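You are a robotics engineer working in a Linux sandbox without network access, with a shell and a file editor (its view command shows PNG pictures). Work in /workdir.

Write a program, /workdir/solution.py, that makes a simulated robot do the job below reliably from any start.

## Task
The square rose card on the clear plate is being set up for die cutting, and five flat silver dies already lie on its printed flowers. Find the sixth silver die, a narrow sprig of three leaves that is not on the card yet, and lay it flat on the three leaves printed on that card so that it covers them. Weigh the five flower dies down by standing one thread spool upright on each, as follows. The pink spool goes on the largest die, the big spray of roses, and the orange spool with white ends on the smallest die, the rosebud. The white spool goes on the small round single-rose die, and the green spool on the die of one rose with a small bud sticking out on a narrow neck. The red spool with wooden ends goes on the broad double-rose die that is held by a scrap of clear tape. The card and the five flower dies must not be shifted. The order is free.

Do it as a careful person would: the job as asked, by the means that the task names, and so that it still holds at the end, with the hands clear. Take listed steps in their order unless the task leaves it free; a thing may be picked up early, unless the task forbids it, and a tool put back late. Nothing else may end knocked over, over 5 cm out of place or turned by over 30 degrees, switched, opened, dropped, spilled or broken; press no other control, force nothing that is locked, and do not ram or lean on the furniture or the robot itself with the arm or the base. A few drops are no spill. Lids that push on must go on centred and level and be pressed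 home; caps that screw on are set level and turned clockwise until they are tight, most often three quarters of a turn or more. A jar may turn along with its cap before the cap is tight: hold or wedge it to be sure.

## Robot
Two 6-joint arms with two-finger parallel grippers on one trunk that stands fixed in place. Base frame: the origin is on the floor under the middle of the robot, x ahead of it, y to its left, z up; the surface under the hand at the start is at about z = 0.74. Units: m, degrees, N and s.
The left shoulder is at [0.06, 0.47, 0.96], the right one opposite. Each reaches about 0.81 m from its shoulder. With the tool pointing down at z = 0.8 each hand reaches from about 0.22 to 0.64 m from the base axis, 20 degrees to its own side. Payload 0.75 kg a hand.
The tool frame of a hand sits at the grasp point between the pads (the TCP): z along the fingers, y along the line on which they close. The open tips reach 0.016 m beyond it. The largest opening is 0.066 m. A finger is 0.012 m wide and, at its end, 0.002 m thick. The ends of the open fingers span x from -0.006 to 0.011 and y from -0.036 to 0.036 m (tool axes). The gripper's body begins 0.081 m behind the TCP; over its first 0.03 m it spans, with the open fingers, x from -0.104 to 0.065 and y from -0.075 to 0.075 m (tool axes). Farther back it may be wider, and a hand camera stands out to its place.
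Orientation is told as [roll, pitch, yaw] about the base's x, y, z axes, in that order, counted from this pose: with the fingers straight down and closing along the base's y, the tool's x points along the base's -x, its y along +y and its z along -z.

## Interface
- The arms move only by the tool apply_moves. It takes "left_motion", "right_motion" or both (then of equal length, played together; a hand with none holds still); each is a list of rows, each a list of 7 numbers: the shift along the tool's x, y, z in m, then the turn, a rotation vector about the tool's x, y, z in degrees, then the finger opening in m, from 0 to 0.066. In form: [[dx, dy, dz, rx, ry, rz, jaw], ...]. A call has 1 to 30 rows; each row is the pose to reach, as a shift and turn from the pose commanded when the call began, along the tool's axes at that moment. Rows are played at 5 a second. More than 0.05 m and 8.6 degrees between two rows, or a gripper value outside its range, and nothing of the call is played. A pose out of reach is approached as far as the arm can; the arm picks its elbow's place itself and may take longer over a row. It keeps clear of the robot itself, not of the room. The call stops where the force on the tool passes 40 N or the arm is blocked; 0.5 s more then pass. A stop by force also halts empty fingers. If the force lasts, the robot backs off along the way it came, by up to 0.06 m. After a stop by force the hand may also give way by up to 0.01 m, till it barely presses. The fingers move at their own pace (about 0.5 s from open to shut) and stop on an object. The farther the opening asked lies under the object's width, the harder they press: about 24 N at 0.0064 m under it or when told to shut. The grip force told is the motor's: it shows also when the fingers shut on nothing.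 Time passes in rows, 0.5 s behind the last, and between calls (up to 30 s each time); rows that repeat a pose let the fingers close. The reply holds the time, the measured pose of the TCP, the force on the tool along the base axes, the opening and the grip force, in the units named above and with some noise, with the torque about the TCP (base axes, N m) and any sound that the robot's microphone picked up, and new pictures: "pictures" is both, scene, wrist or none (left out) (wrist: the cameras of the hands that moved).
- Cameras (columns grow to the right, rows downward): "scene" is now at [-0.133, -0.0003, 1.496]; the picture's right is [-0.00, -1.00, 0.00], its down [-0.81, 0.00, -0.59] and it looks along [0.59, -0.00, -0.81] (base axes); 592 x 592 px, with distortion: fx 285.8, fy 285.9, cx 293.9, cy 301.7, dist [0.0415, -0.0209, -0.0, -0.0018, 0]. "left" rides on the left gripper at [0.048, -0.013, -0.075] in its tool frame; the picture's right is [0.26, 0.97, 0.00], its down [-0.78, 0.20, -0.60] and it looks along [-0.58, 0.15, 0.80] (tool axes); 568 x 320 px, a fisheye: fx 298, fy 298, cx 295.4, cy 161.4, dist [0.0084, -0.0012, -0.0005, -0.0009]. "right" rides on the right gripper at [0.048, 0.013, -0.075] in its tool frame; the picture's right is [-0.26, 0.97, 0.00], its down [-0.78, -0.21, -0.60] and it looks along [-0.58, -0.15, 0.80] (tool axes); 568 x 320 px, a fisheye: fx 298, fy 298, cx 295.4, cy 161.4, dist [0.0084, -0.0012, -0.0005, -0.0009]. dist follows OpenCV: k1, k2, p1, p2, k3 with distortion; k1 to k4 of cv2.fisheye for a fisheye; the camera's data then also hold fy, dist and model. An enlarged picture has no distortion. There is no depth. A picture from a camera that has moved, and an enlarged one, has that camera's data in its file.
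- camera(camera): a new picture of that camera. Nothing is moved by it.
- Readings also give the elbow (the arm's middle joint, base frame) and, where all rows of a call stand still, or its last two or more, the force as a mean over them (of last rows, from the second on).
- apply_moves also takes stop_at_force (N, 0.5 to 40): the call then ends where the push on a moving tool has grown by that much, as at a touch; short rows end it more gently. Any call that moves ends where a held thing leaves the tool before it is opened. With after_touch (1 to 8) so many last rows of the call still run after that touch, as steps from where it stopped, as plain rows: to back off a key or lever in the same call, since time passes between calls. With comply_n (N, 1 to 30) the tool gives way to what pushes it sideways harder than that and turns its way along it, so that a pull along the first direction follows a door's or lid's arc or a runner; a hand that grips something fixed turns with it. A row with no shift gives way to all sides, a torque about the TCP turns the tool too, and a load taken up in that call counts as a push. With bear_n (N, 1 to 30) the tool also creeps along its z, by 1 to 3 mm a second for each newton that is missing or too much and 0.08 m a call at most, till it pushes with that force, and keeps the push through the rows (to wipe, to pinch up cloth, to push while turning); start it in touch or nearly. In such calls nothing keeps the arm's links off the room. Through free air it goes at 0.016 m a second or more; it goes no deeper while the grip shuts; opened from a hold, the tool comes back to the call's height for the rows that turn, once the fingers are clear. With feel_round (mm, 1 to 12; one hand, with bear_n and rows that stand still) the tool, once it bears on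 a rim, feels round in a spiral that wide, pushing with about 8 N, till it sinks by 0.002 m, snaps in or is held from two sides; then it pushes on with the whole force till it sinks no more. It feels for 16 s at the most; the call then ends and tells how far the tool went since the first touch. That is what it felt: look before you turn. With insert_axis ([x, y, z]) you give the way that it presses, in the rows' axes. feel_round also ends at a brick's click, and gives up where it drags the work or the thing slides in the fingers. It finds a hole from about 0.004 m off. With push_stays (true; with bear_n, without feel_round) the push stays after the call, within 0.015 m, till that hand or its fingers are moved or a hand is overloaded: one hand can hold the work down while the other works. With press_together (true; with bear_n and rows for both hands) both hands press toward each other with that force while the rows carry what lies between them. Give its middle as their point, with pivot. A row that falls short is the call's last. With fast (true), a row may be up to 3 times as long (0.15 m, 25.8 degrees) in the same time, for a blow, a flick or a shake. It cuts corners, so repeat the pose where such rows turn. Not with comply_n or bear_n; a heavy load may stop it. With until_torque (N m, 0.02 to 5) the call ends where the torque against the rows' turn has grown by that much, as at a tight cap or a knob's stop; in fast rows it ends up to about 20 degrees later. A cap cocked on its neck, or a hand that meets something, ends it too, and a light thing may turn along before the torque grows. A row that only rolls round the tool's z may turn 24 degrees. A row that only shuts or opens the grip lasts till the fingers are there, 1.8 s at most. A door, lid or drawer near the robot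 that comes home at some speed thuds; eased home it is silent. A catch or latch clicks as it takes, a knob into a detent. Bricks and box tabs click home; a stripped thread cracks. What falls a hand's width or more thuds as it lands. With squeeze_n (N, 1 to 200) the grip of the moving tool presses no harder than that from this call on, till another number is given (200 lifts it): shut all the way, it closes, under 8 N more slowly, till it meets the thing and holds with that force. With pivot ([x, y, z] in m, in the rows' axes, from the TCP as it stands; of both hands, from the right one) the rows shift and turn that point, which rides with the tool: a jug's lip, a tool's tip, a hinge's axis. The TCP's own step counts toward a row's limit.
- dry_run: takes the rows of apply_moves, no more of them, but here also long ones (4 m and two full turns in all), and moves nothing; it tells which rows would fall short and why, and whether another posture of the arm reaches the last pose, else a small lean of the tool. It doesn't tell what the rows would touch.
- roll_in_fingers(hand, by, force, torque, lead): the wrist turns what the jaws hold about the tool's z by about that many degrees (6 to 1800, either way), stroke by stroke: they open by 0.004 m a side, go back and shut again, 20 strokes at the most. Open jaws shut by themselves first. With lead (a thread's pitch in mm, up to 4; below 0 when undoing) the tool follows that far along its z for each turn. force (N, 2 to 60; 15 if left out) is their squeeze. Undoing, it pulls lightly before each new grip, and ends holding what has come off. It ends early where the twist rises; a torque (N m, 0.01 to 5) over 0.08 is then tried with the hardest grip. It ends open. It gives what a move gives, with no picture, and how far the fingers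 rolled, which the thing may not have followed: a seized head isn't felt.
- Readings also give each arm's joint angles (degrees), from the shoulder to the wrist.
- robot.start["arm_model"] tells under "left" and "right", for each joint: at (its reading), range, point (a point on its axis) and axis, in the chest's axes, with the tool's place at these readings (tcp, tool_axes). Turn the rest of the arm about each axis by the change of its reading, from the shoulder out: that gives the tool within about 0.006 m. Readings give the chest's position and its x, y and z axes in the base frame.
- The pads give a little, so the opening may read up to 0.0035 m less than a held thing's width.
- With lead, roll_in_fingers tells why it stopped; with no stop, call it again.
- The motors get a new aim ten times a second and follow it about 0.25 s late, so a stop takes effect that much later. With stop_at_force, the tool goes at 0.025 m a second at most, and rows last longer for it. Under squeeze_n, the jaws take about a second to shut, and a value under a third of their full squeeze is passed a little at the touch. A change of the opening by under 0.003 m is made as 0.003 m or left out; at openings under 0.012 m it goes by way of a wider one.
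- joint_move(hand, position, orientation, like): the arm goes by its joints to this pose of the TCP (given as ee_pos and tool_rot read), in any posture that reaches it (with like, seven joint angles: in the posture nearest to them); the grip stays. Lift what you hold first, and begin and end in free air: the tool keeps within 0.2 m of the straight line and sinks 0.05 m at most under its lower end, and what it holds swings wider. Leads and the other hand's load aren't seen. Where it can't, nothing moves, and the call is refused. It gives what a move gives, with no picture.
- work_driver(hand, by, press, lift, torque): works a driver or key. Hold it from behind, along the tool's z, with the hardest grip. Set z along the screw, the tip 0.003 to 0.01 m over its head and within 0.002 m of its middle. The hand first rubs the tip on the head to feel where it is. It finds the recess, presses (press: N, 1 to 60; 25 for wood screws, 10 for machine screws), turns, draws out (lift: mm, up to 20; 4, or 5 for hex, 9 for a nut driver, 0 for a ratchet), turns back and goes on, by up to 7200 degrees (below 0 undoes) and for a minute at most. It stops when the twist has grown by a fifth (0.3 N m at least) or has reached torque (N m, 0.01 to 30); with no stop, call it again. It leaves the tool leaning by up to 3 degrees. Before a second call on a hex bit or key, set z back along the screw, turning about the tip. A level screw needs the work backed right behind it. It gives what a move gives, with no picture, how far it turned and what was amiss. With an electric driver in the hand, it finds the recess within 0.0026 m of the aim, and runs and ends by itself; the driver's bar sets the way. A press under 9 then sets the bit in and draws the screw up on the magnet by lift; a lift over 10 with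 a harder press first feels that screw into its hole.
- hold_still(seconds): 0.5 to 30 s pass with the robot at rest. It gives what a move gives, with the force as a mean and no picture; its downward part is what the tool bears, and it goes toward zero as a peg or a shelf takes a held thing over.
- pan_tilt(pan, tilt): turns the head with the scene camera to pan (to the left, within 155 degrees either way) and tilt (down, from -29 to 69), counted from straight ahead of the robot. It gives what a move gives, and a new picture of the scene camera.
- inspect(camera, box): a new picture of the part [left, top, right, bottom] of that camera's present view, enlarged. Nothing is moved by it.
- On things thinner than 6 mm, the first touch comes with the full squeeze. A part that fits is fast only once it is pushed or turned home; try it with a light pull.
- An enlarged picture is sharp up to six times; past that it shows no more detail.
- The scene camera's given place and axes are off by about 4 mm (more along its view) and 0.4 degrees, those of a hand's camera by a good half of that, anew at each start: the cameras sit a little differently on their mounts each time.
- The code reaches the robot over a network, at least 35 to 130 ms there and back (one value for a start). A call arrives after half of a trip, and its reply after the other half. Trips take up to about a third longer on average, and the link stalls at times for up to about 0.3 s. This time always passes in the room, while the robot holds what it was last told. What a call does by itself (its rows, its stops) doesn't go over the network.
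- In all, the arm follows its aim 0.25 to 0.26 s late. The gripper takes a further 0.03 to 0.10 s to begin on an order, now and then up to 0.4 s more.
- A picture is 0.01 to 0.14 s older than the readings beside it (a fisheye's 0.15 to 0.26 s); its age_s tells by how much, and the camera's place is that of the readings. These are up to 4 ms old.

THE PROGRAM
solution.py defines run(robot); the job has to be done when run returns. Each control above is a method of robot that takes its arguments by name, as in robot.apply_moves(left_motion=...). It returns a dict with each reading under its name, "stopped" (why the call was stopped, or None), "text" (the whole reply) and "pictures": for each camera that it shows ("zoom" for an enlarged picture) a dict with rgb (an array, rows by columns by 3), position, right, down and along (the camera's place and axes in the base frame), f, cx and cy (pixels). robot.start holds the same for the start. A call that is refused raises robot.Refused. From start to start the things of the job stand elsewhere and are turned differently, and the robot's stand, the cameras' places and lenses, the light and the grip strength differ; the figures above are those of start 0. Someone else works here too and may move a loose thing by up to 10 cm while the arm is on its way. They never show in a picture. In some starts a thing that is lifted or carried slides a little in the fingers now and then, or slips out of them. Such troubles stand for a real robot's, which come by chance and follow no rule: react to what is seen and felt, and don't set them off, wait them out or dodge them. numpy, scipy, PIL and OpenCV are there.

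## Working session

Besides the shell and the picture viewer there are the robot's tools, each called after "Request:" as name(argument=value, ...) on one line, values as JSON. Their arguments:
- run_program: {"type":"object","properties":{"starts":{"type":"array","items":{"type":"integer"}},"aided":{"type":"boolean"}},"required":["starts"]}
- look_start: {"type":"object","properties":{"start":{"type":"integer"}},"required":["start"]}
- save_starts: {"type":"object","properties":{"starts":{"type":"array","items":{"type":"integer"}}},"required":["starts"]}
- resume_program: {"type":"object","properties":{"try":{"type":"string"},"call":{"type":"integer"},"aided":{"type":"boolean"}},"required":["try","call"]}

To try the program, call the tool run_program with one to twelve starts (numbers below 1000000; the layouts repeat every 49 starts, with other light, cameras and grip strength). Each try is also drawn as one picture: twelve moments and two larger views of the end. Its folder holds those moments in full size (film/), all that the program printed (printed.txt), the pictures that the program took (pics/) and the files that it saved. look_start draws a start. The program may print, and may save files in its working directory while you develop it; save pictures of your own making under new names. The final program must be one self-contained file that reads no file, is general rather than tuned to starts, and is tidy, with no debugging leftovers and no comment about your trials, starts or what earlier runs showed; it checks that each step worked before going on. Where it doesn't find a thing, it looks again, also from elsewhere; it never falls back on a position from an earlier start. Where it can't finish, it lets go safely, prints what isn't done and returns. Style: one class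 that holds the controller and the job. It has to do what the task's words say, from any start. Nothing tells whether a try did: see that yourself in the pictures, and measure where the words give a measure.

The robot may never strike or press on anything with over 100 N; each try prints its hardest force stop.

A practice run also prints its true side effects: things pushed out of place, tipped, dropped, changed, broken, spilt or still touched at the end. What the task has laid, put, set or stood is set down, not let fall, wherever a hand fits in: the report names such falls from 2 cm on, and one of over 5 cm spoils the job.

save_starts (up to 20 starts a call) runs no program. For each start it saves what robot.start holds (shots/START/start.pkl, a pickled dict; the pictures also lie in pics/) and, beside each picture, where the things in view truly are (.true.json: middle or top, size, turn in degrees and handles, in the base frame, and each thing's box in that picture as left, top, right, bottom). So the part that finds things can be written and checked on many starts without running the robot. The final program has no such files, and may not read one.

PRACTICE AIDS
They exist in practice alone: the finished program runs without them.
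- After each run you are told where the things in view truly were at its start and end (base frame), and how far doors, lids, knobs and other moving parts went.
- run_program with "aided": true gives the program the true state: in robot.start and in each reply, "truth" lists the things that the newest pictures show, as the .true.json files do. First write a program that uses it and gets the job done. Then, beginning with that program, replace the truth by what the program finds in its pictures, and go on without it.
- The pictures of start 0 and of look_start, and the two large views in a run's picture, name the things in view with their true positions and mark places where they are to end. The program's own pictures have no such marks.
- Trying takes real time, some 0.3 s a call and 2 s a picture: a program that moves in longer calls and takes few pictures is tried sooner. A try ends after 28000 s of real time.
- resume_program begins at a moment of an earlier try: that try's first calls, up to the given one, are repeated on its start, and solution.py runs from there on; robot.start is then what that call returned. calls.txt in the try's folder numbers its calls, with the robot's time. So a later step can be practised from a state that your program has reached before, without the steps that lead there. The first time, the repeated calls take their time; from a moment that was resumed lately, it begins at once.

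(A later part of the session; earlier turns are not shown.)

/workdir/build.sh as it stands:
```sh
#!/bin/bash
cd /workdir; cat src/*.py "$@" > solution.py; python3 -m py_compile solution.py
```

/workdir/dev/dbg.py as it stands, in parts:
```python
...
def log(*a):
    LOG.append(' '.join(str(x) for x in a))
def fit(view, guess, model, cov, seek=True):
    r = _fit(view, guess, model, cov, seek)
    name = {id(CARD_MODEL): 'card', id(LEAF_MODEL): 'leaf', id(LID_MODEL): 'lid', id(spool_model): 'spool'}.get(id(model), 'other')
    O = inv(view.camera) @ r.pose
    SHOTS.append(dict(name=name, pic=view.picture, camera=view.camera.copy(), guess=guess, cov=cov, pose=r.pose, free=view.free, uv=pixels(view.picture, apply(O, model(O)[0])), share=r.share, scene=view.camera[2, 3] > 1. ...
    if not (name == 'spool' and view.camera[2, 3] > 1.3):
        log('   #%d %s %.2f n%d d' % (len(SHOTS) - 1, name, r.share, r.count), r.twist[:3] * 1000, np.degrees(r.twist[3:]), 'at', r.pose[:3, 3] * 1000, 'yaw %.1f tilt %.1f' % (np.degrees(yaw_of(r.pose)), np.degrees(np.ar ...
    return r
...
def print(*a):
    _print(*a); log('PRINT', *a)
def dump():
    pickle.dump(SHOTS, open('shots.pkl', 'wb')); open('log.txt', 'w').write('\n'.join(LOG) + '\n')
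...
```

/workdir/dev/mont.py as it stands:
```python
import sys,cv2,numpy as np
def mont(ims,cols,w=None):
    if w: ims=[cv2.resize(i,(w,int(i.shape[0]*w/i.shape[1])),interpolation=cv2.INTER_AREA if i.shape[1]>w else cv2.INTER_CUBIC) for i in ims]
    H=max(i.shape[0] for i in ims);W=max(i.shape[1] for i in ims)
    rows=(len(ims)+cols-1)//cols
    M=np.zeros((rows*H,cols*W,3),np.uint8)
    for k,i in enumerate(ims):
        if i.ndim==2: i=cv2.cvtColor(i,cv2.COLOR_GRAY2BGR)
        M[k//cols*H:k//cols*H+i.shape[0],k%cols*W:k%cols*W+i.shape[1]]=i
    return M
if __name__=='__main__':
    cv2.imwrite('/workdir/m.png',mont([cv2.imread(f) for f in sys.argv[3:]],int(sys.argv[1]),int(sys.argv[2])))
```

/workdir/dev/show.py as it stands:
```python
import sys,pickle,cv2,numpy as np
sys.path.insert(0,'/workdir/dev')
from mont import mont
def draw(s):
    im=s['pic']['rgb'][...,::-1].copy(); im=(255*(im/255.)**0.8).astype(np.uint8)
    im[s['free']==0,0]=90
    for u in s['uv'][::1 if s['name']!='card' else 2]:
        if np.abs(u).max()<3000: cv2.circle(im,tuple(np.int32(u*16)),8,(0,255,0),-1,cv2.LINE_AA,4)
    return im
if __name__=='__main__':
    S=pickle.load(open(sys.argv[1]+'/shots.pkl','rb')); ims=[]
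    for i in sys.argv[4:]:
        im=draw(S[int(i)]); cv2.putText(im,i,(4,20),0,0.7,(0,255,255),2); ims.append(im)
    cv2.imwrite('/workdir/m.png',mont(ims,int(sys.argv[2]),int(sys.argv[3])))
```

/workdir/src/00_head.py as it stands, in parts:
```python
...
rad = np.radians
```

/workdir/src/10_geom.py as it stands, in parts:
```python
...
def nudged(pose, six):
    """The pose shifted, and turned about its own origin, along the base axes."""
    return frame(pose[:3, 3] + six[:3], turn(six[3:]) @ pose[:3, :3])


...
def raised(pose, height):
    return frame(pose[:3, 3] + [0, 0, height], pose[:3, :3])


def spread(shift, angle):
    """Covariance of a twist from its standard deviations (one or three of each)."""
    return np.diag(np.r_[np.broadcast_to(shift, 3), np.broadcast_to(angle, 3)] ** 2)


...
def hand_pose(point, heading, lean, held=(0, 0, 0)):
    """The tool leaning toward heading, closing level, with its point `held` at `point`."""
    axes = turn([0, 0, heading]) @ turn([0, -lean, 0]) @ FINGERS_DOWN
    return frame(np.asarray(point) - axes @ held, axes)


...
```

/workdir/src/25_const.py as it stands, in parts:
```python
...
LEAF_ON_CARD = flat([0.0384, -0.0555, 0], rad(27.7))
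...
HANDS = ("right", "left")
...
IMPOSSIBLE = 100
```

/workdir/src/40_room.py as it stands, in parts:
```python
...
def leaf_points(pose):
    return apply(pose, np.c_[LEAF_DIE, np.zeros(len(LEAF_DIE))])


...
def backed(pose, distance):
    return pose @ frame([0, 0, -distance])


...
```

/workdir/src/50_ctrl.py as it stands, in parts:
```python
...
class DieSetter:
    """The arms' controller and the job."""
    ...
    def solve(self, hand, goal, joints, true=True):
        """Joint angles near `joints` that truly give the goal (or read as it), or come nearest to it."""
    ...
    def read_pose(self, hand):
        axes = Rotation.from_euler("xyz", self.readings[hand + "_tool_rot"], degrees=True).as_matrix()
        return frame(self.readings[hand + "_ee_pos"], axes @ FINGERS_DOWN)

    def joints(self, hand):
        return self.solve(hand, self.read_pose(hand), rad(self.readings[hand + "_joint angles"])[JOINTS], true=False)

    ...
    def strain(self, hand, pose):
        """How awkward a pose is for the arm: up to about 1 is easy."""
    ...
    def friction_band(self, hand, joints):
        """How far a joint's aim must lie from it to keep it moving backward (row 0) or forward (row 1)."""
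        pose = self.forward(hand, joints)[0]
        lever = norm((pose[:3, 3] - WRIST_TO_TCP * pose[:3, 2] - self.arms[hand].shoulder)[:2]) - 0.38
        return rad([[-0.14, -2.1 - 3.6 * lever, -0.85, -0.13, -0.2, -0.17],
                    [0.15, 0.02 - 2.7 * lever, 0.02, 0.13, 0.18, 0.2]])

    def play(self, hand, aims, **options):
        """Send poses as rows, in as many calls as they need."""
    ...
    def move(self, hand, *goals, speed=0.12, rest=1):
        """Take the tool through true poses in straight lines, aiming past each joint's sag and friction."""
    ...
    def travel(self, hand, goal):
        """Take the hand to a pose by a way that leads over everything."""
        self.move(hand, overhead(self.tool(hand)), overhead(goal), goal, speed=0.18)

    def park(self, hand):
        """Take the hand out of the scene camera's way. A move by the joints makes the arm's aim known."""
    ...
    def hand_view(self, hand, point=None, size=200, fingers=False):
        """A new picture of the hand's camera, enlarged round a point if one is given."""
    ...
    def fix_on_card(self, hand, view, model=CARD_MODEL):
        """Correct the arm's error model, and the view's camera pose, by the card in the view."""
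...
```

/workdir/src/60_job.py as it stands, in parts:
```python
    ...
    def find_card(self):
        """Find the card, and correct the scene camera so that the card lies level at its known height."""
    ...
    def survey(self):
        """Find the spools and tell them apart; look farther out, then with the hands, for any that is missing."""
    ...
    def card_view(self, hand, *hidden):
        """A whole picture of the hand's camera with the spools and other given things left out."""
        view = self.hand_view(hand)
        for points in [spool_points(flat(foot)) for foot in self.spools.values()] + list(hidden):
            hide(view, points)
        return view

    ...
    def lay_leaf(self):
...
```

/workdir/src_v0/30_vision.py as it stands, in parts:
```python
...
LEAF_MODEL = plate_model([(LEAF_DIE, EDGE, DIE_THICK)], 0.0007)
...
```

```bash
cd /workdir && cut -c1-150 runs/016_start0/log.txt | tail -n +121 | grep -v "move c" | head -130; python3 dev/show.py runs/016_start0 3 500 20 21 24 26 27 29
```

```text
      TRUE thread spool (0.54, -0.013, 0.768, 26.0, 0)
  grip c94 t127 ('left', 0.038) 0.038
   #45 spool 0.69 n128 d [ 0.2 -0.1 -1.4] [-0.1 -0.4  0. ] at [534.4 -13.8 745.1] yaw 0.0 tilt 0.4
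survey c99 t134 {'white': array([534.1, -13.5, 746.5]), 'red': array([324.7, 168.3, 740.3]), 'orange': array([292.4, -67.9, 740.3]), 'pink': array([32
plan c99 t134 red left cost 1.9 [ 14.  -78.8 -52.8]
   #52 spool 0.78 n136 d [ 2.1  2.7 -6.1] [-0.2 -0.5  0. ] at [326.9 171.  734.2] yaw 0.0 tilt 0.5
   #53 spool 0.81 n145 d [-0.5  0.   1.7] [ 0.3 -0.5 -0. ] at [326.4 171.  735.8] yaw -0.0 tilt 0.5
   #54 spool 0.87 n158 d [-0.6 -0.   0.1] [ 0.5 -0.4  0. ] at [325.8 171.  735.9] yaw -0.0 tilt 0.6
  settle c105 t143 l to [326.  170.2 773. ] miss [-1.   0.6  0.8] h-79 l14
      TRUE thread spool (0.331, 0.17, 0.762, 46.0, 0)
  grip c106 t146 ('left', 0) 0.0224
      TRUE thread spool (0.33, 0.169, 0.787, 46.0, 0)
   #55 spool 0.64 n81 d [ 1.8 -0.4  0.7] [0.2 0.  0. ] at [327.  170.2 761.1] yaw -0.4 tilt 0.0
  see_held c108 t148 [10.9  0.5 34.2] [-14.1   0.1 -55.5] 0.0224
      TRUE thread spool (0.528, 0.044, 0.786, 72.0, 0)
   #56 spool 0.65 n82 d [ 0.2 -0.1 -0.4] [ 0.3 -0.2  0. ] at [523.8  43.2 761.6] yaw 26.0 tilt 0.4
  see_held c110 t152 [10.8  0.6 34.6] [-14.4  -0.1 -55.5] 0.0224
   #57 card 0.60 n313 d [ 1.5  0.2 -2.8] [ 0.2 -0.6  0.1] at [484.4   0.4 742.9] yaw -1.9 tilt 0.6
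      TRUE thread spool (0.528, 0.044, 0.772, 72.0, 0)
      TRUE thread spool (0.528, 0.043, 0.773, 72.0, 0)
  settle c113 t156 l to [523.4  40.6 786.9] miss [-0.1  0.2  0. ] h-53 l15
      TRUE thread spool (0.526, 0.044, 0.768, 72.0, 0)
  grip c115 t159 ('left', 0.038) 0.0386
   #58 spool 0.75 n135 d [-1.5 -0.1 -1.7] [ 0.6 -0.2 -0. ] at [521.3  42.2 744.8] yaw -0.0 tilt 0.6
survey c120 t165 {'white': array([534.2, -13.5, 746.5]), 'red': array([521.1,  43.1, 746.5]), 'orange': array([292.4, -68. , 740.3]), 'pink': array([3
plan c120 t165 orange right cost 1.0 [14. 90. 45.]
   #66 spool 0.81 n146 d [-1.5 -0.1 -0.7] [ 0.   0.3 -0. ] at [290.9 -68.  739.6] yaw 0.0 tilt 0.3
   #67 spool 0.81 n144 d [ 0.4 -0.1  0.7] [ 0.   0.2 -0. ] at [291.3 -68.1 740.3] yaw -0.0 tilt 0.2
   #68 spool 0.85 n154 d [-0.  -0.1 -0.1] [-0.2  0.2  0. ] at [291.3 -68.2 740.2] yaw -0.0 tilt 0.3
  settle c126 t174 r to [291.3 -67.5 777.3] miss [-0.3 -0.2  1.5] h90 l14
      TRUE thread spool (0.297, -0.066, 0.762, 155.0, 0)
  grip c127 t177 ('right', 0) 0.0228
      TRUE thread spool (0.296, -0.066, 0.781, 155.0, 0)
   #69 spool 0.69 n90 d [0.9 1.3 0.1] [-0.   0.2  0. ] at [291.3 -66.8 758.9] yaw 0.2 tilt 0.4
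  see_held c129 t179 [11.4  0.4 34.6] [-14.3  -0.4 -55.5] 0.0228
      TRUE thread spool (0.49, -0.046, 0.782, 110.0, 0)
   #70 spool 0.62 n80 d [-0.1  0.  -0. ] [ 0.  0. -0.] at [485.3 -45.7 760.4] yaw -45.3 tilt 0.3
  see_held c131 t182 [11.3  0.5 34.6] [-14.2  -0.5 -55.5] 0.0228
      TRUE thread spool (0.491, -0.046, 0.782, 110.0, 0)
   #71 card 0.70 n342 d [ 0.2 -0.5  0.3] [-0.2  0.1 -0.2] at [483.1  -0.2 746. ] yaw -2.2 tilt 0.3
      TRUE thread spool (0.49, -0.046, 0.77, 110.0, 0)
      TRUE thread spool (0.491, -0.043, 0.773, 110.0, 0)
      TRUE thread spool (0.492, -0.044, 0.773, 110.0, 0)
      TRUE thread spool (0.49, -0.045, 0.771, 110.0, 0)
      TRUE thread spool (0.49, -0.046, 0.771, 110.0, 0)
  settle c137 t189 r to [487.5 -43.3 787. ] miss [0.8 0.8 1.9] h45 l14
      TRUE thread spool (0.491, -0.045, 0.768, 110.0, 0)
      TRUE rosebud die (0.493, -0.047, 0.746, -92.0, 0)
  grip c139 t193 ('right', 0.038) 0.038
   #72 spool 0.76 n135 d [-0.1 -0.6 -0.4] [-0.  -0.2 -0. ] at [485.6 -45.5 746.1] yaw 0.0 tilt 0.2
survey c144 t199 {'white': array([534.2, -13.5, 746.5]), 'red': array([521.1,  43. , 746.5]), 'orange': array([485.8, -45.9, 746.5]), 'pink': array([3
plan c144 t199 pink left cost 2.0 [ 10.   -9.9 -28.1]
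   #81 spool 0.78 n135 d [ 2.4  2.5 -3.9] [-0.  0.  0.] at [332.  247.6 736.4] yaw 0.0 tilt 0.1
   #82 spool 0.76 n131 d [-0.5 -0.1  0.7] [-0.1 -0.3 -0. ] at [331.6 247.5 737.1] yaw 0.0 tilt 0.3
   #83 spool 0.82 n139 d [ 0.2 -0.1  0.1] [-0.3 -0.3  0. ] at [331.8 247.3 737.1] yaw 0.0 tilt 0.4
  settle c152 t210 l to [333.6 247.  774.2] miss [ 0.6 -0.7  0.2] h-10 l10
      TRUE thread spool (0.333, 0.247, 0.762, 1.0, 0)
  grip c153 t212 ('left', 0) 0.0228
      TRUE thread spool (0.334, 0.246, 0.786, 1.0, 0)
   #84 spool 0.67 n83 d [-0.8  0.7  0.2] [-0.1 -0.5  0. ] at [332.2 247.1 760.8] yaw -0.0 tilt 0.5
  see_held c155 t214 [ 7.1  0.  36.1] [ -9.3   0.3 -56.5] 0.0228
      TRUE thread spool (0.465, 0.021, 0.785, -18.0, 0)
   #85 spool 0.63 n77 d [ 0.1  0.  -0.1] [ 0.1 -0.2  0. ] at [461.   20.6 760.9] yaw -18.1 tilt 0.2
  see_held c157 t218 [ 7.   0.1 36.2] [ -9.2   0.2 -56.6] 0.0228
      TRUE thread spool (0.465, 0.021, 0.785, -18.0, 1)
   #86 card 0.75 n324 d [ 1.   0.7 -2.3] [ 0.5 -0.5  0.2] at [483.9   0.9 743.4] yaw -1.8 tilt 0.7
      TRUE thread spool (0.466, 0.024, 0.773, -17.0, 0)
  settle c159 t221 l to [462.2  21.4 787.5] miss [ 0.1 -1.   0. ] h-28 l9
      TRUE thread spool (0.467, 0.022, 0.771, -17.0, 1)
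      TRUE thread spool (0.469, 0.023, 0.768, -18.0, 0)
  grip c161 t224 ('left', 0.038) 0.038
   #87 spool 0.74 n131 d [ 1.4 -0.9 -0.4] [-0.2  0.2  0. ] at [462.9  21.2 746.1] yaw -0.0 tilt 0.3
survey c165 t231 {'white': array([534.2, -13.4, 746.5]), 'red': array([521.1,  43.1, 746.5]), 'orange': array([485.8, -45.9, 746.5]), 'pink': array([4
plan c165 t231 green right cost 1.4 [10.  49.1 28.6]
   #93 spool 0.84 n144 d [-0.9 -0.4  0.3] [ 0.1 -0.2 -0. ] at [ 324.4 -164.   740.6] yaw -0.0 tilt 0.2
   #94 spool 0.80 n138 d [1.2 1.3 0. ] [ 0.3 -0.3 -0. ] at [ 325.6 -162.7  740.6] yaw -0.0 tilt 0.4
   #95 spool 0.84 n143 d [-1.1 -1.1 -0.3] [-0.   0.1 -0. ] at [ 324.5 -163.8  740.3] yaw -0.0 tilt 0.1
  settle c174 t243 r to [ 325.7 -162.4  777.4] miss [0.7 0.6 1.4] h49 l10
      TRUE thread spool (0.468, 0.023, 0.768, -18.0, 0)
      TRUE thread spool (0.328, -0.162, 0.762, -43.0, 0)
  grip c175 t245 ('right', 0) 0.0224
      TRUE thread spool (0.329, -0.162, 0.781, -43.0, 0)
   #96 spool 0.68 n82 d [-1.   1.1 -0.3] [-0.2  0.2  0. ] at [ 324.2 -162.5  759.5] yaw 0.1 tilt 0.4
  see_held c177 t247 [ 6.6  0.  35. ] [ -9.9   0.1 -56.4] 0.0224
      TRUE thread spool (0.441, -0.041, 0.782, -64.0, 0)
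   #97 spool 0.65 n79 d [ 0.1 -0.1 -0. ] [-0.1 -0.1 -0. ] at [435.7 -41.7 760.1] yaw -20.5 tilt 0.3
  see_held c179 t251 [ 6.7 -0.1 35. ] [ -9.9   0.2 -56.4] 0.0224
   #98 card 0.85 n348 d [-0.3  0.7 -0.3] [-0.  -0.   0.2] at [482.7   0.9 745.4] yaw -1.8 tilt 0.0
      TRUE thread spool (0.441, -0.042, 0.771, -64.0, 0)
      TRUE thread spool (0.443, -0.041, 0.771, -64.0, 0)
      TRUE thread spool (0.443, -0.041, 0.772, -64.0, 0)
  settle c184 t256 r to [437.4 -42.1 786.3] miss [-0.4 -0.3  0.5] h29 l10
      TRUE thread spool (0.44, -0.04, 0.768, -63.0, 0)
      TRUE thread spool (0.44, -0.041, 0.768, -63.0, 0)
      TRUE rose and bud die (0.443, -0.039, 0.746, -92.0, 0)
  grip c186 t260 ('right', 0.038) 0.0376
   #99 spool 0.75 n132 d [-2.3  0.2  0.3] [-0.2 -0.2 -0. ] at [434.6 -42.2 746.8] yaw 0.0 tilt 0.2
survey c190 t266 {'white': array([534.1, -13.5, 746.5]), 'red': array([521.1,  43. , 746.5]), 'orange': array([485.5, -45.9, 746.5]), 'pink': array([4
```

View /workdir/m.png

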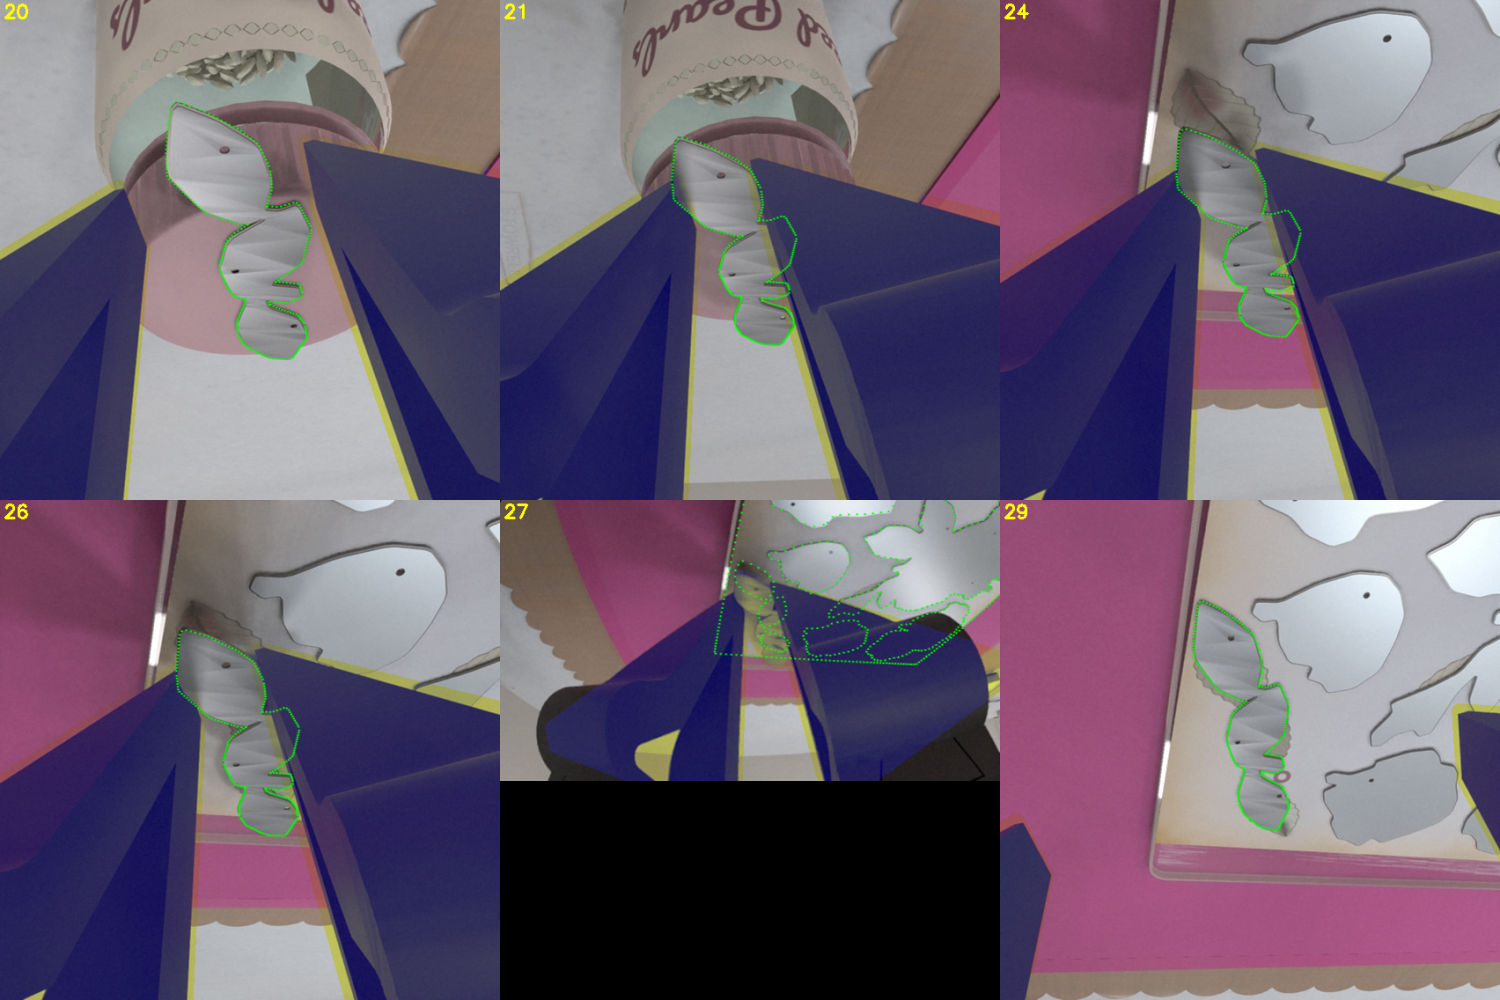

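```bash
cd /workdir && ls dev; python3 - <<'E'
import json
d=json.load(open('shots/0/pics/000_scene.true.json')) if False else None
import glob
f=glob.glob('shots/0/**/*scene*.true.json',recursive=True); print(f)
d=json.load(open(f[0]))
for t in (d if isinstance(d,list) else d.get('things',d)):
    if 'lea' in str(t) : print(t)
E
cat > dev/x1.py <<'E'

def run(robot):
    np.set_printoptions(precision=2, suppress=True, linewidth=190)
    J = DieSetter(robot); out = []
    def rec(hand, tag, q0):
        q = J.joints(hand); lead = J.solve(hand, J.arms[hand].command, q, true=False) - q
        out.append('%s %-6s dq %s lead %s p %s' % (hand[0], tag, np.degrees(q - q0), np.degrees(lead), J.read_pose(hand)[:3, 3] * 1000))
        return q
    for hand, p, h, l in (('right', [0.5, -0.06, 0.85], 25, 22), ('left', [0.54, -0.01, 0.85], -46, 25)):
        J.park(hand)
        G = hand_pose(p, rad(h), rad(l))
        J.travel(hand, raised(G, 0.03)); J.move(hand, G, speed=0.05)
        q = rec(hand, 'start', J.joints(hand)); out.append('band %s' % np.degrees(J.friction_band(hand, q)))
        for d, n in (([0, 0, -0.003], 4), ([0, 0, -0.001], 5), ([0, 0, 0], 1), ([0.001, 0, 0], 5), ([0, 0.001, 0], 4), ([0, 0, 0.003], 10)):
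            for k in range(n):
                C = J.arms[hand].command
                J.play(hand, [nudged(C, np.r_[d, 0, 0, 0] * s) for s in (0.5, 1, 1)])
                q = rec(hand, str(np.int32(np.array(d) * 1000)).replace(' ', ''), q)
        J.park(hand)
    open('log.txt', 'w').write('\n'.join(out))
E
./build.sh dev/x1.py
```

```text
all.py
cardmap.py
cardmap2.py
cardmap3.py
cards.npy
dbg.py
e1.py
e2.py
e3.py
e4.py
e5.py
e6.py
e7.py
finger.pkl
leaf.npy
leaf0.npy
lib.py
mont.py
obs.pkl
ov.py
polys.pkl
show.py
t1.py
t10.py
t11.py
t12.py
t13.py
t14.py
t15.py
t16.py
t2.py
t3.py
t4.py
t5.py
t6.py
t7.py
t8.py
t9.py
vis.py
['shots/0/pics/000_scene.true.json']
{'name': 'leaf trio die', 'centre': [0.521, -0.251, 0.837], 'size': [0.036, 0.064, 0.001], 'yaw': -90.0, 'tilt': 0, 'foot_top_z': [0.836, 0.837], 'box': [364, 252, 379, 266]}
{'name': 'leaves printed on the pink topper', 'top': [0.525, -0.056, 0.746], 'size': [0.04, 0.067], 'yaw': -92.0}
```

Request:
run_program(starts=[1], aided=true)

```text
start 1: the program ran to its end; ended at 94 s after 68 calls; force stops 0; side effects: none; picture: runs/017_start1/film.png
truly, at the start (base frame, m): leaf trio die middle [0.521, -0.301, 0.837], turned -90.0 degrees; leaves printed on the pink topper top [0.525, -0.106, 0.746], turned -92.0 degrees; thread spool middle [0.371, 0.183, 0.762], turned 43.0 degrees; rose spray die middle [0.47, -0.029, 0.746], turned -92.0 degrees; thread spool middle [0.313, -0.165, 0.762], turned -74.0 degrees; rose and bud die middle [0.444, -0.088, 0.746], turned -92.0 degrees; thread spool middle [0.29, 0.135, 0.762], turned -170.0 degrees; double rose die middle [0.528, -0.007, 0.746], turned -92.0 degrees; thread spool middle [0.43, 0.183, 0.762], turned -41.0 degrees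; single rose die middle [0.54, -0.064, 0.746], turned -92.0 degrees; thread spool middle [0.299, -0.075, 0.762], turned -161.0 degrees; rosebud die middle [0.492, -0.098, 0.746], turned -92.0 degrees; bead jar lid middle [0.52, -0.3, 0.829], turned -90.0 degrees; bead jar middle [0.52, -0.3, 0.786], turned -90.0 degrees; brown non-stick liner middle [0.474, -0.016, 0.74], turned -90.0 degrees; scored cutting plate middle [0.468, -0.049, 0.744], turned -91.0 degrees
truly, at the end (base frame, m): leaf trio die middle [0.521, -0.301, 0.837], turned -90.0 degrees; leaves printed on the pink topper top [0.525, -0.106, 0.746], turned -92.0 degrees; thread spool middle [0.371, 0.183, 0.762], turned 43.0 degrees; rose spray die middle [0.47, -0.029, 0.746], turned -92.0 degrees; thread spool middle [0.313, -0.165, 0.762], turned -74.0 degrees; rose and bud die middle [0.444, -0.088, 0.746], turned -92.0 degrees; thread spool middle [0.29, 0.135, 0.762], turned -170.0 degrees; double rose die middle [0.528, -0.007, 0.746], turned -92.0 degrees; thread spool middle [0.43, 0.183, 0.762], turned -41.0 degrees; single rose die middle [0.54, -0.064, 0.746], turned -92.0 degrees; thread spool middle [0.299, -0.075, 0.762], turned -161.0 degrees; rosebud die middle [0.492, -0.098, 0.746], turned -92.0 degrees; frosted plastic shim middle [0.341, 0.374, 0.74], turned -52.0 degrees; bead jar lid middle [0.52, -0.3, 0.829], turned -90.0 degrees; bead jar middle [0.52, -0.3, 0.786], turned -90.0 degrees; clear grid ruler middle [0.585, 0.324, 0.741], turned 23.0 degrees
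```

```bash
cd /workdir && cat runs/017*/log.txt | sed 's/  */ /g'
```

```text
r start dq [0. 0. 0. 0. 0. 0.] lead [ 0.19 -0.19 -0.14 -0.21 -0.21 -0.07] p [499.8 -60.5 851.1]
band [[-0.14 -2.64 -0.85 -0.13 -0.2 -0.17]
 [ 0.15 -0.39 0.02 0.13 0.18 0.2 ]]
r [00-3] dq [ 0.05 0.41 0.06 -0.09 -0.46 0.16] lead [ 0.15 -0.37 -0.02 -0.19 -0.16 -0.14] p [499.8 -59.9 847. ]
r [00-3] dq [ 0.03 0.16 0.26 -0.08 -0.4 0.13] lead [ 0.11 -0.29 -0.11 -0.17 -0.15 -0.18] p [499.4 -59.9 844.3]
r [00-3] dq [ 0. 0.32 0. -0.01 -0.34 -0.05] lead [ 0.11 -0.37 0.05 -0.23 -0.21 -0.04] p [499.6 -59.5 841.3]
r [00-3] dq [ 0.01 0.06 0.38 -0.12 -0.41 0.24] lead [ 0.1 -0.19 -0.18 -0.17 -0.19 -0.19] p [499.1 -60. 838.9]
r [00-1] dq [ 0. 0.03 0.09 -0.02 -0.12 0.03] lead [ 0.1 -0.13 -0.22 -0.18 -0.2 -0.18] p [499. -60.1 838.2]
r [00-1] dq [ 0.01 0.32 0.01 0. -0.01 0.06] lead [ 0.08 -0.37 -0.18 -0.2 -0.32 -0.21] p [498.4 -60.5 834.8]
r [00-1] dq [ 0. 0.04 0.1 -0.02 -0.36 0.04] lead [ 0.08 -0.32 -0.24 -0.19 -0.09 -0.22] p [498.7 -60. 834.2]
r [00-1] dq [ 0.02 0.03 0.02 -0.02 -0.05 0.03] lead [ 0.06 -0.27 -0.21 -0.2 -0.17 -0.21] p [498.6 -59.9 833.8]
r [00-1] dq [ 0.01 0.11 0.02 -0.04 -0.23 -0.03] lead [ 0.05 -0.3 -0.18 -0.18 -0.06 -0.15] p [498.8 -59.5 832.8]
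r [000] dq [-0. 0.04 -0.02 0.06 0.07 -0.04] lead [ 0.06 -0.35 -0.16 -0.24 -0.13 -0.11] p [498.6 -59.6 832.4]
r [100] dq [ 0.02 0.11 0.05 -0.1 -0.02 0.11] lead [-0.05 -0.31 -0.49 -0.08 0.01 -0.34] p [498.3 -59.9 831. ]
r [100] dq [-0.06 0.23 -0.06 0.17 -0.01 -0.24] lead [-0.06 -0.39 -0.71 -0.19 0.14 -0.23] p [498.3 -60.2 828.9]
r [100] dq [-0.01 0.12 -0.12 -0.07 0.03 -0.05] lead [-0.13 -0.36 -0.87 -0.06 0.23 -0.31] p [498.7 -60.2 828.4]
r [100] dq [-0.02 0.01 -0.1 0.02 0.09 -0.05] lead [-0.18 -0.22 -1.05 -0.03 0.26 -0.38] p [499. -60.2 828.8]
r [100] dq [-0.1 0.28 -0.46 0.07 0.16 -0.17] lead [-0.16 -0.36 -0.88 -0.04 0.23 -0.35] p [500.5 -60. 828.4]
r [010] dq [-0.02 0.01 -0.1 0.02 0.09 -0.05] lead [-0.06 -0.21 -1.06 -0.08 0.29 -0.24] p [500.8 -60. 828.8]
r [010] dq [-0. 0.21 -0.28 -0.03 0.08 0.1 ] lead [ 0.02 -0.27 -1.08 -0.06 0.35 -0.28] p [501.4 -59.6 828.2]
r [010] dq [ 0.01 0.08 -0.07 -0. -0.01 0.01] lead [ 0.08 -0.2 -1.3 -0.07 0.51 -0.23] p [501.5 -59.4 827.8]
r [010] dq [-0.01 0.05 -0.22 0.03 0.17 -0.05] lead [ 0.17 -0.09 -1.37 -0.11 0.49 -0.12] p [501.9 -59.1 828.4]
r [003] dq [ 0.02 0.06 -0.23 0.02 0.4 -0.02] lead [ 0.15 -0.4 -1.28 -0.07 0.48 -0.2 ] p [501.7 -59.2 828.7]
r [003] dq [ 0.05 0.05 -0.34 -0.02 0.53 0.11] lead [ 0.1 -0.69 -1.1 0.01 0.34 -0.4 ] p [501.5 -59.1 829.6]
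r [003] dq [-0.03 -0.01 -0.24 0.11 0.33 -0.13] lead [ 0.13 -0.92 -1.03 -0.03 0.41 -0.36] p [501.7 -59.1 830.7]
r [003] dq [ 0.03 0.04 -0.14 -0.06 0.47 0.06] lead [ 0.1 -1.19 -1.05 0.08 0.33 -0.51] p [501.1 -59.7 830.7]
r [003] dq [ 0.04 -0.01 -0.37 0.08 0.59 -0.15] lead [ 0.05 -1.4 -0.85 0.07 0.13 -0.44] p [500.8 -59.4 832.4]
r [003] dq [-0.06 -0.07 -0.2 0.12 0.35 -0.16] lead [ 0.11 -1.55 -0.84 0.01 0.19 -0.37] p [501.1 -59.7 833.9]
r [003] dq [-0. 0.03 -0.16 0.07 0.44 -0.06] lead [ 0.11 -1.81 -0.87 -0.01 0.15 -0.39] p [500.6 -60.2 834. ]
r [003] dq [ 0.04 0.01 -0.09 -0.01 0.31 0.03] lead [ 0.07 -2.03 -0.98 0.06 0.25 -0.51] p [500. -60.4 834.1]
r [003] dq [-0.02 -0.1 0.01 0.09 0.28 -0.28] lead [ 0.09 -2.14 -1.19 0.02 0.38 -0.32] p [499.5 -61. 834.8]
r [003] dq [ 0.02 0.07 -0.6 0.05 0.76 -0.08] lead [ 0.07 -2.41 -0.8 0.02 0.04 -0.33] p [499.7 -60.6 836.9]
l start dq [0. 0. 0. 0. 0. 0.] lead [ 0.07 -3.19 -0.3 0.2 -0.06 -0.17] p [538.6 -9.6 844.3]
band [[-0.14 -2.87 -0.85 -0.13 -0.2 -0.17]
 [ 0.15 -0.56 0.02 0.13 0.18 0.2 ]]
l [00-3] dq [-0.01 -0.02 0.68 0.12 -0.67 -0.07] lead [ 0.08 -3.19 -0.38 0.09 0.02 -0.11] p [538.3 -9.6 840.9]
l [00-3] dq [ 0.01 -0.3 0.82 -0. -0.62 0.01] lead [ 0.07 -2.88 -0.63 0.09 0.07 -0.12] p [538. -9.5 839.9]
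l [00-3] dq [-0. -0.04 0.07 0. -0.24 -0. ] lead [ 0.07 -2.82 -0.17 0.09 -0.25 -0.13] p [538.4 -9.9 840.2]
l [00-3] dq [ 0.03 0.11 -0.29 -0.01 -0.02 0.03] lead [ 0.05 -2.91 0.64 0.1 -0.79 -0.16] p [538.8 -10.7 840.9]
l [00-1] dq [-0.01 0.04 0.78 0.01 -0.73 -0.02] lead [ 0.06 -2.92 -0. 0.09 -0.22 -0.14] p [538.5 -10.2 836.2]
l [00-1] dq [ 0.02 -0. 0.16 -0.01 -0.16 0.02] lead [ 0.04 -2.9 -0.01 0.1 -0.24 -0.17] p [538.3 -10.3 835.4]
l [00-1] dq [-0.01 -0.06 0.43 0.01 -0.27 -0.02] lead [ 0.05 -2.83 -0.28 0.1 -0.14 -0.15] p [538. -9.8 833.6]
l [00-1] dq [ 0.01 -0.07 0.08 -0. -0.12 0.01] lead [ 0.04 -2.74 -0.21 0.1 -0.2 -0.16] p [538.1 -10. 834. ]
l [00-1] dq [ 0.01 -0.08 0.19 -0. -0.21 0.01] lead [ 0.03 -2.65 -0.23 0.11 -0.17 -0.17] p [538.1 -10.2 834. ]
l [000] dq [ 0.01 0.09 -0.26 -0. 0.17 0.01] lead [ 0.02 -2.74 0.02 0.11 -0.34 -0.18] p [538.2 -10.4 834.4]
l [100] dq [-0. -0.19 0.27 0. -0.18 -0. ] lead [-0.04 -2.17 -1. 0.14 0.22 -0.25] p [538.2 -10.4 835.1]
l [100] dq [ 0.03 -0.15 -0.56 -0.12 0.11 0.09] lead [-0.14 -1.61 -1.24 0.3 0.5 -0.42] p [539.6 -11.8 840.5]
l [100] dq [-0.01 0.13 -0.37 0.01 0.24 -0.01] lead [-0.2 -1.32 -1.69 0.33 0.66 -0.48] p [539.9 -11.9 841.1]
l [100] dq [-0.11 -0.2 -0.68 0.13 0.18 -0.07] lead [-0.16 -0.68 -1.88 0.23 0.91 -0.48] p [542.1 -12.8 847.8]
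l [100] dq [-0.06 -0.02 -1.5 0.03 0.92 -0.06] lead [-0.16 -0.2 -1.28 0.23 0.44 -0.49] p [544.1 -13.9 856.8]
l [010] dq [-0.03 0.01 0.03 0.01 -0.03 -0.03] lead [-0.2 -0.66 -0.42 0.26 0.03 -0.55] p [544.3 -13.7 856.6]
l [010] dq [-0.07 -0.06 1.01 0.03 -0.45 -0.08] lead [-0.2 -1.04 -0.58 0.27 0.07 -0.55] p [543.5 -11.9 851.1]
l [010] dq [-0.05 0.3 0.68 0.01 -0.28 -0.06] lead [-0.23 -1.75 -0.44 0.3 -0.06 -0.58] p [542.4 -10.1 843.4]
l [010] dq [-0.09 -0.04 0.37 0.04 -0.23 -0.1 ] lead [-0.21 -2.1 -0.04 0.29 -0.21 -0.57] p [542.7 -9.1 841.7]
l [003] dq [ 0. 0.08 0.27 -0.01 0.04 0. ] lead [-0.21 -2.24 -0.77 0.3 0.27 -0.56] p [541.8 -8.2 838.8]
l [003] dq [-0.01 -0.19 0.2 0.01 -0.01 -0.02] lead [-0.2 -2.08 -1.5 0.28 0.84 -0.53] p [541.7 -7.9 839.7]
l [003] dq [-0.01 -0.12 -0.33 -0.01 0.65 0. ] lead [-0.19 -1.97 -1.71 0.28 0.74 -0.52] p [541.3 -7.4 842.4]
l [003] dq [-0.03 0.03 -0.19 0.01 0.26 -0.03] lead [-0.16 -2.01 -2.09 0.27 1.05 -0.48] p [541.4 -7. 842.9]
l [003] dq [ 0.01 0.03 -1.68 -0. 1.24 0.02] lead [-0.16 -2.04 -1. 0.26 0.39 -0.49] p [542.6 -8.3 851.9]
l [003] dq [-0.02 -0.37 -1.18 0.06 0.86 -0.12] lead [-0.14 -1.62 -0.48 0.19 0.15 -0.36] p [543.9 -9.6 863. ]
l [003] dq [-0.01 -0.04 -1.52 0.01 1.05 0.01] lead [-0.14 -1.51 0.33 0.18 -0.26 -0.35] p [545. -10.6 872.1]
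l [003] dq [ 0. 0.02 -0.12 -0. 0.19 0. ] lead [-0.14 -1.45 -0.3 0.18 0.2 -0.34] p [544.8 -10.4 872.3]
l [003] dq [ 0. 0.21 0.3 -0.02 0.19 0.01] lead [-0.14 -1.55 -1.39 0.19 0.69 -0.34] p [543.5 -9.1 867.5]
l [003] dq [-0.02 -0.35 -0.83 0.02 0.68 -0.01] lead [-0.12 -1.04 -1.46 0.17 0.75 -0.31] p [544.3 -9.6 876.2]
```

```bash
cd /workdir && cat > dev/x2.py <<'E'

def _run(robot):
    J = DieSetter(robot)
    for hand in HANDS: J.park(hand)
    J.find_card(); J.survey(); J.lay_leaf()
    goal = J.card @ LEAF_ON_CARD; V = []
    for h, l, d in ((25, 22, 0.05), (25, 10, 0.07), (25, 30, 0.04), (60, 15, 0.06), (90, 5, 0.06), (-10, 15, 0.06), (-40, 5, 0.06), (110, 0, 0.07), (25, 20, 0.1)):
        G = backed(hand_pose(goal[:3, 3], rad(h), rad(l)), d)
        if J.strain('right', G) >= IMPOSSIBLE: log('skip', h, l); continue
        J.move('right', G, rest=3)
        v = J.card_view('right', leaf_points(goal)); ok = J.fix_on_card('right', v); J.fix_on_card('right', v)
        z = J.hand_view('right', goal[:3, 3], 200)
        r = fit(z, goal, LEAF_MODEL, spread(0.004, [0.004, 0.004, 0.05]))
        V.append(dict(pic=z.picture, camera=z.camera, free=z.free, ok=ok, whole=v.picture, wfree=v.free))
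    pickle.dump((J.card, V), open('views.pkl', 'wb'))
E
./build.sh dev/dbg.py dev/x2.py
```

```text
(no output)
```

Request:
run_program(starts=[2], aided=true)

```text
start 2: the program ran to its end; ended at 127 s after 92 calls; force stops 0; side effects: none; picture: runs/018_start2/film.png
truly, at the start (base frame, m): leaf trio die middle [0.471, -0.251, 0.837], turned -90.0 degrees; leaves printed on the pink topper top [0.475, -0.056, 0.746], turned -92.0 degrees; thread spool middle [0.263, 0.217, 0.762], turned 33.0 degrees; rose spray die middle [0.42, 0.021, 0.746], turned -92.0 degrees; thread spool middle [0.255, -0.078, 0.762], turned -100.0 degrees; rose and bud die middle [0.394, -0.038, 0.746], turned -92.0 degrees; thread spool middle [0.243, 0.069, 0.762], turned -100.0 degrees; double rose die middle [0.478, 0.043, 0.746], turned -92.0 degrees; thread spool middle [0.289, 0.153, 0.762], turned 168.0 degrees; single rose die middle [0.49, -0.014, 0.746], turned -92.0 degrees; thread spool middle [0.269, -0.019, 0.762], turned 33.0 degrees; rosebud die middle [0.442, -0.048, 0.746], turned -92.0 degrees; bead jar lid middle [0.47, -0.25, 0.829], turned -90.0 degrees; lamp head middle [0.577, 0.163, 1.196], turned to -0.0 degrees (shut 0.0, open 60.0); bead jar middle [0.47, -0.25, 0.786], turned -90.0 degrees; scored cutting plate middle [0.418, 0.001, 0.744], turned -91.0 degrees
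truly, at the end (base frame, m): leaf trio die middle [0.472, -0.057, 0.746], turned -92.0 degrees; leaves printed on the pink topper top [0.475, -0.056, 0.746], turned -92.0 degrees; thread spool middle [0.263, 0.217, 0.762], turned 33.0 degrees; rose spray die middle [0.42, 0.021, 0.746], turned -92.0 degrees; thread spool middle [0.255, -0.078, 0.762], turned -100.0 degrees; rose and bud die middle [0.394, -0.038, 0.746], turned -92.0 degrees; thread spool middle [0.243, 0.069, 0.762], turned -100.0 degrees; double rose die middle [0.478, 0.043, 0.746], turned -92.0 degrees; thread spool middle [0.289, 0.153, 0.762], turned 168.0 degrees; single rose die middle [0.49, -0.014, 0.746], turned -92.0 degrees; thread spool middle [0.269, -0.019, 0.762], turned 33.0 degrees; rosebud die middle [0.442, -0.048, 0.746], turned -92.0 degrees; pink rose topper card middle [0.439, 0.001, 0.746], turned -92.0 degrees; scored cutting plate middle [0.418, 0.001, 0.744], turned -91.0 degrees; pink silicone mat middle [0.458, 0.012, 0.741], turned -90.0 degrees; brown non-stick liner middle [0.424, 0.034, 0.74], turned -90.0 degrees
truly, parts that move: lamp head turns from 0 (shut) to 60 (open) degrees: -0 at the start, -0 to -0 on the way, -0 at the end
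```

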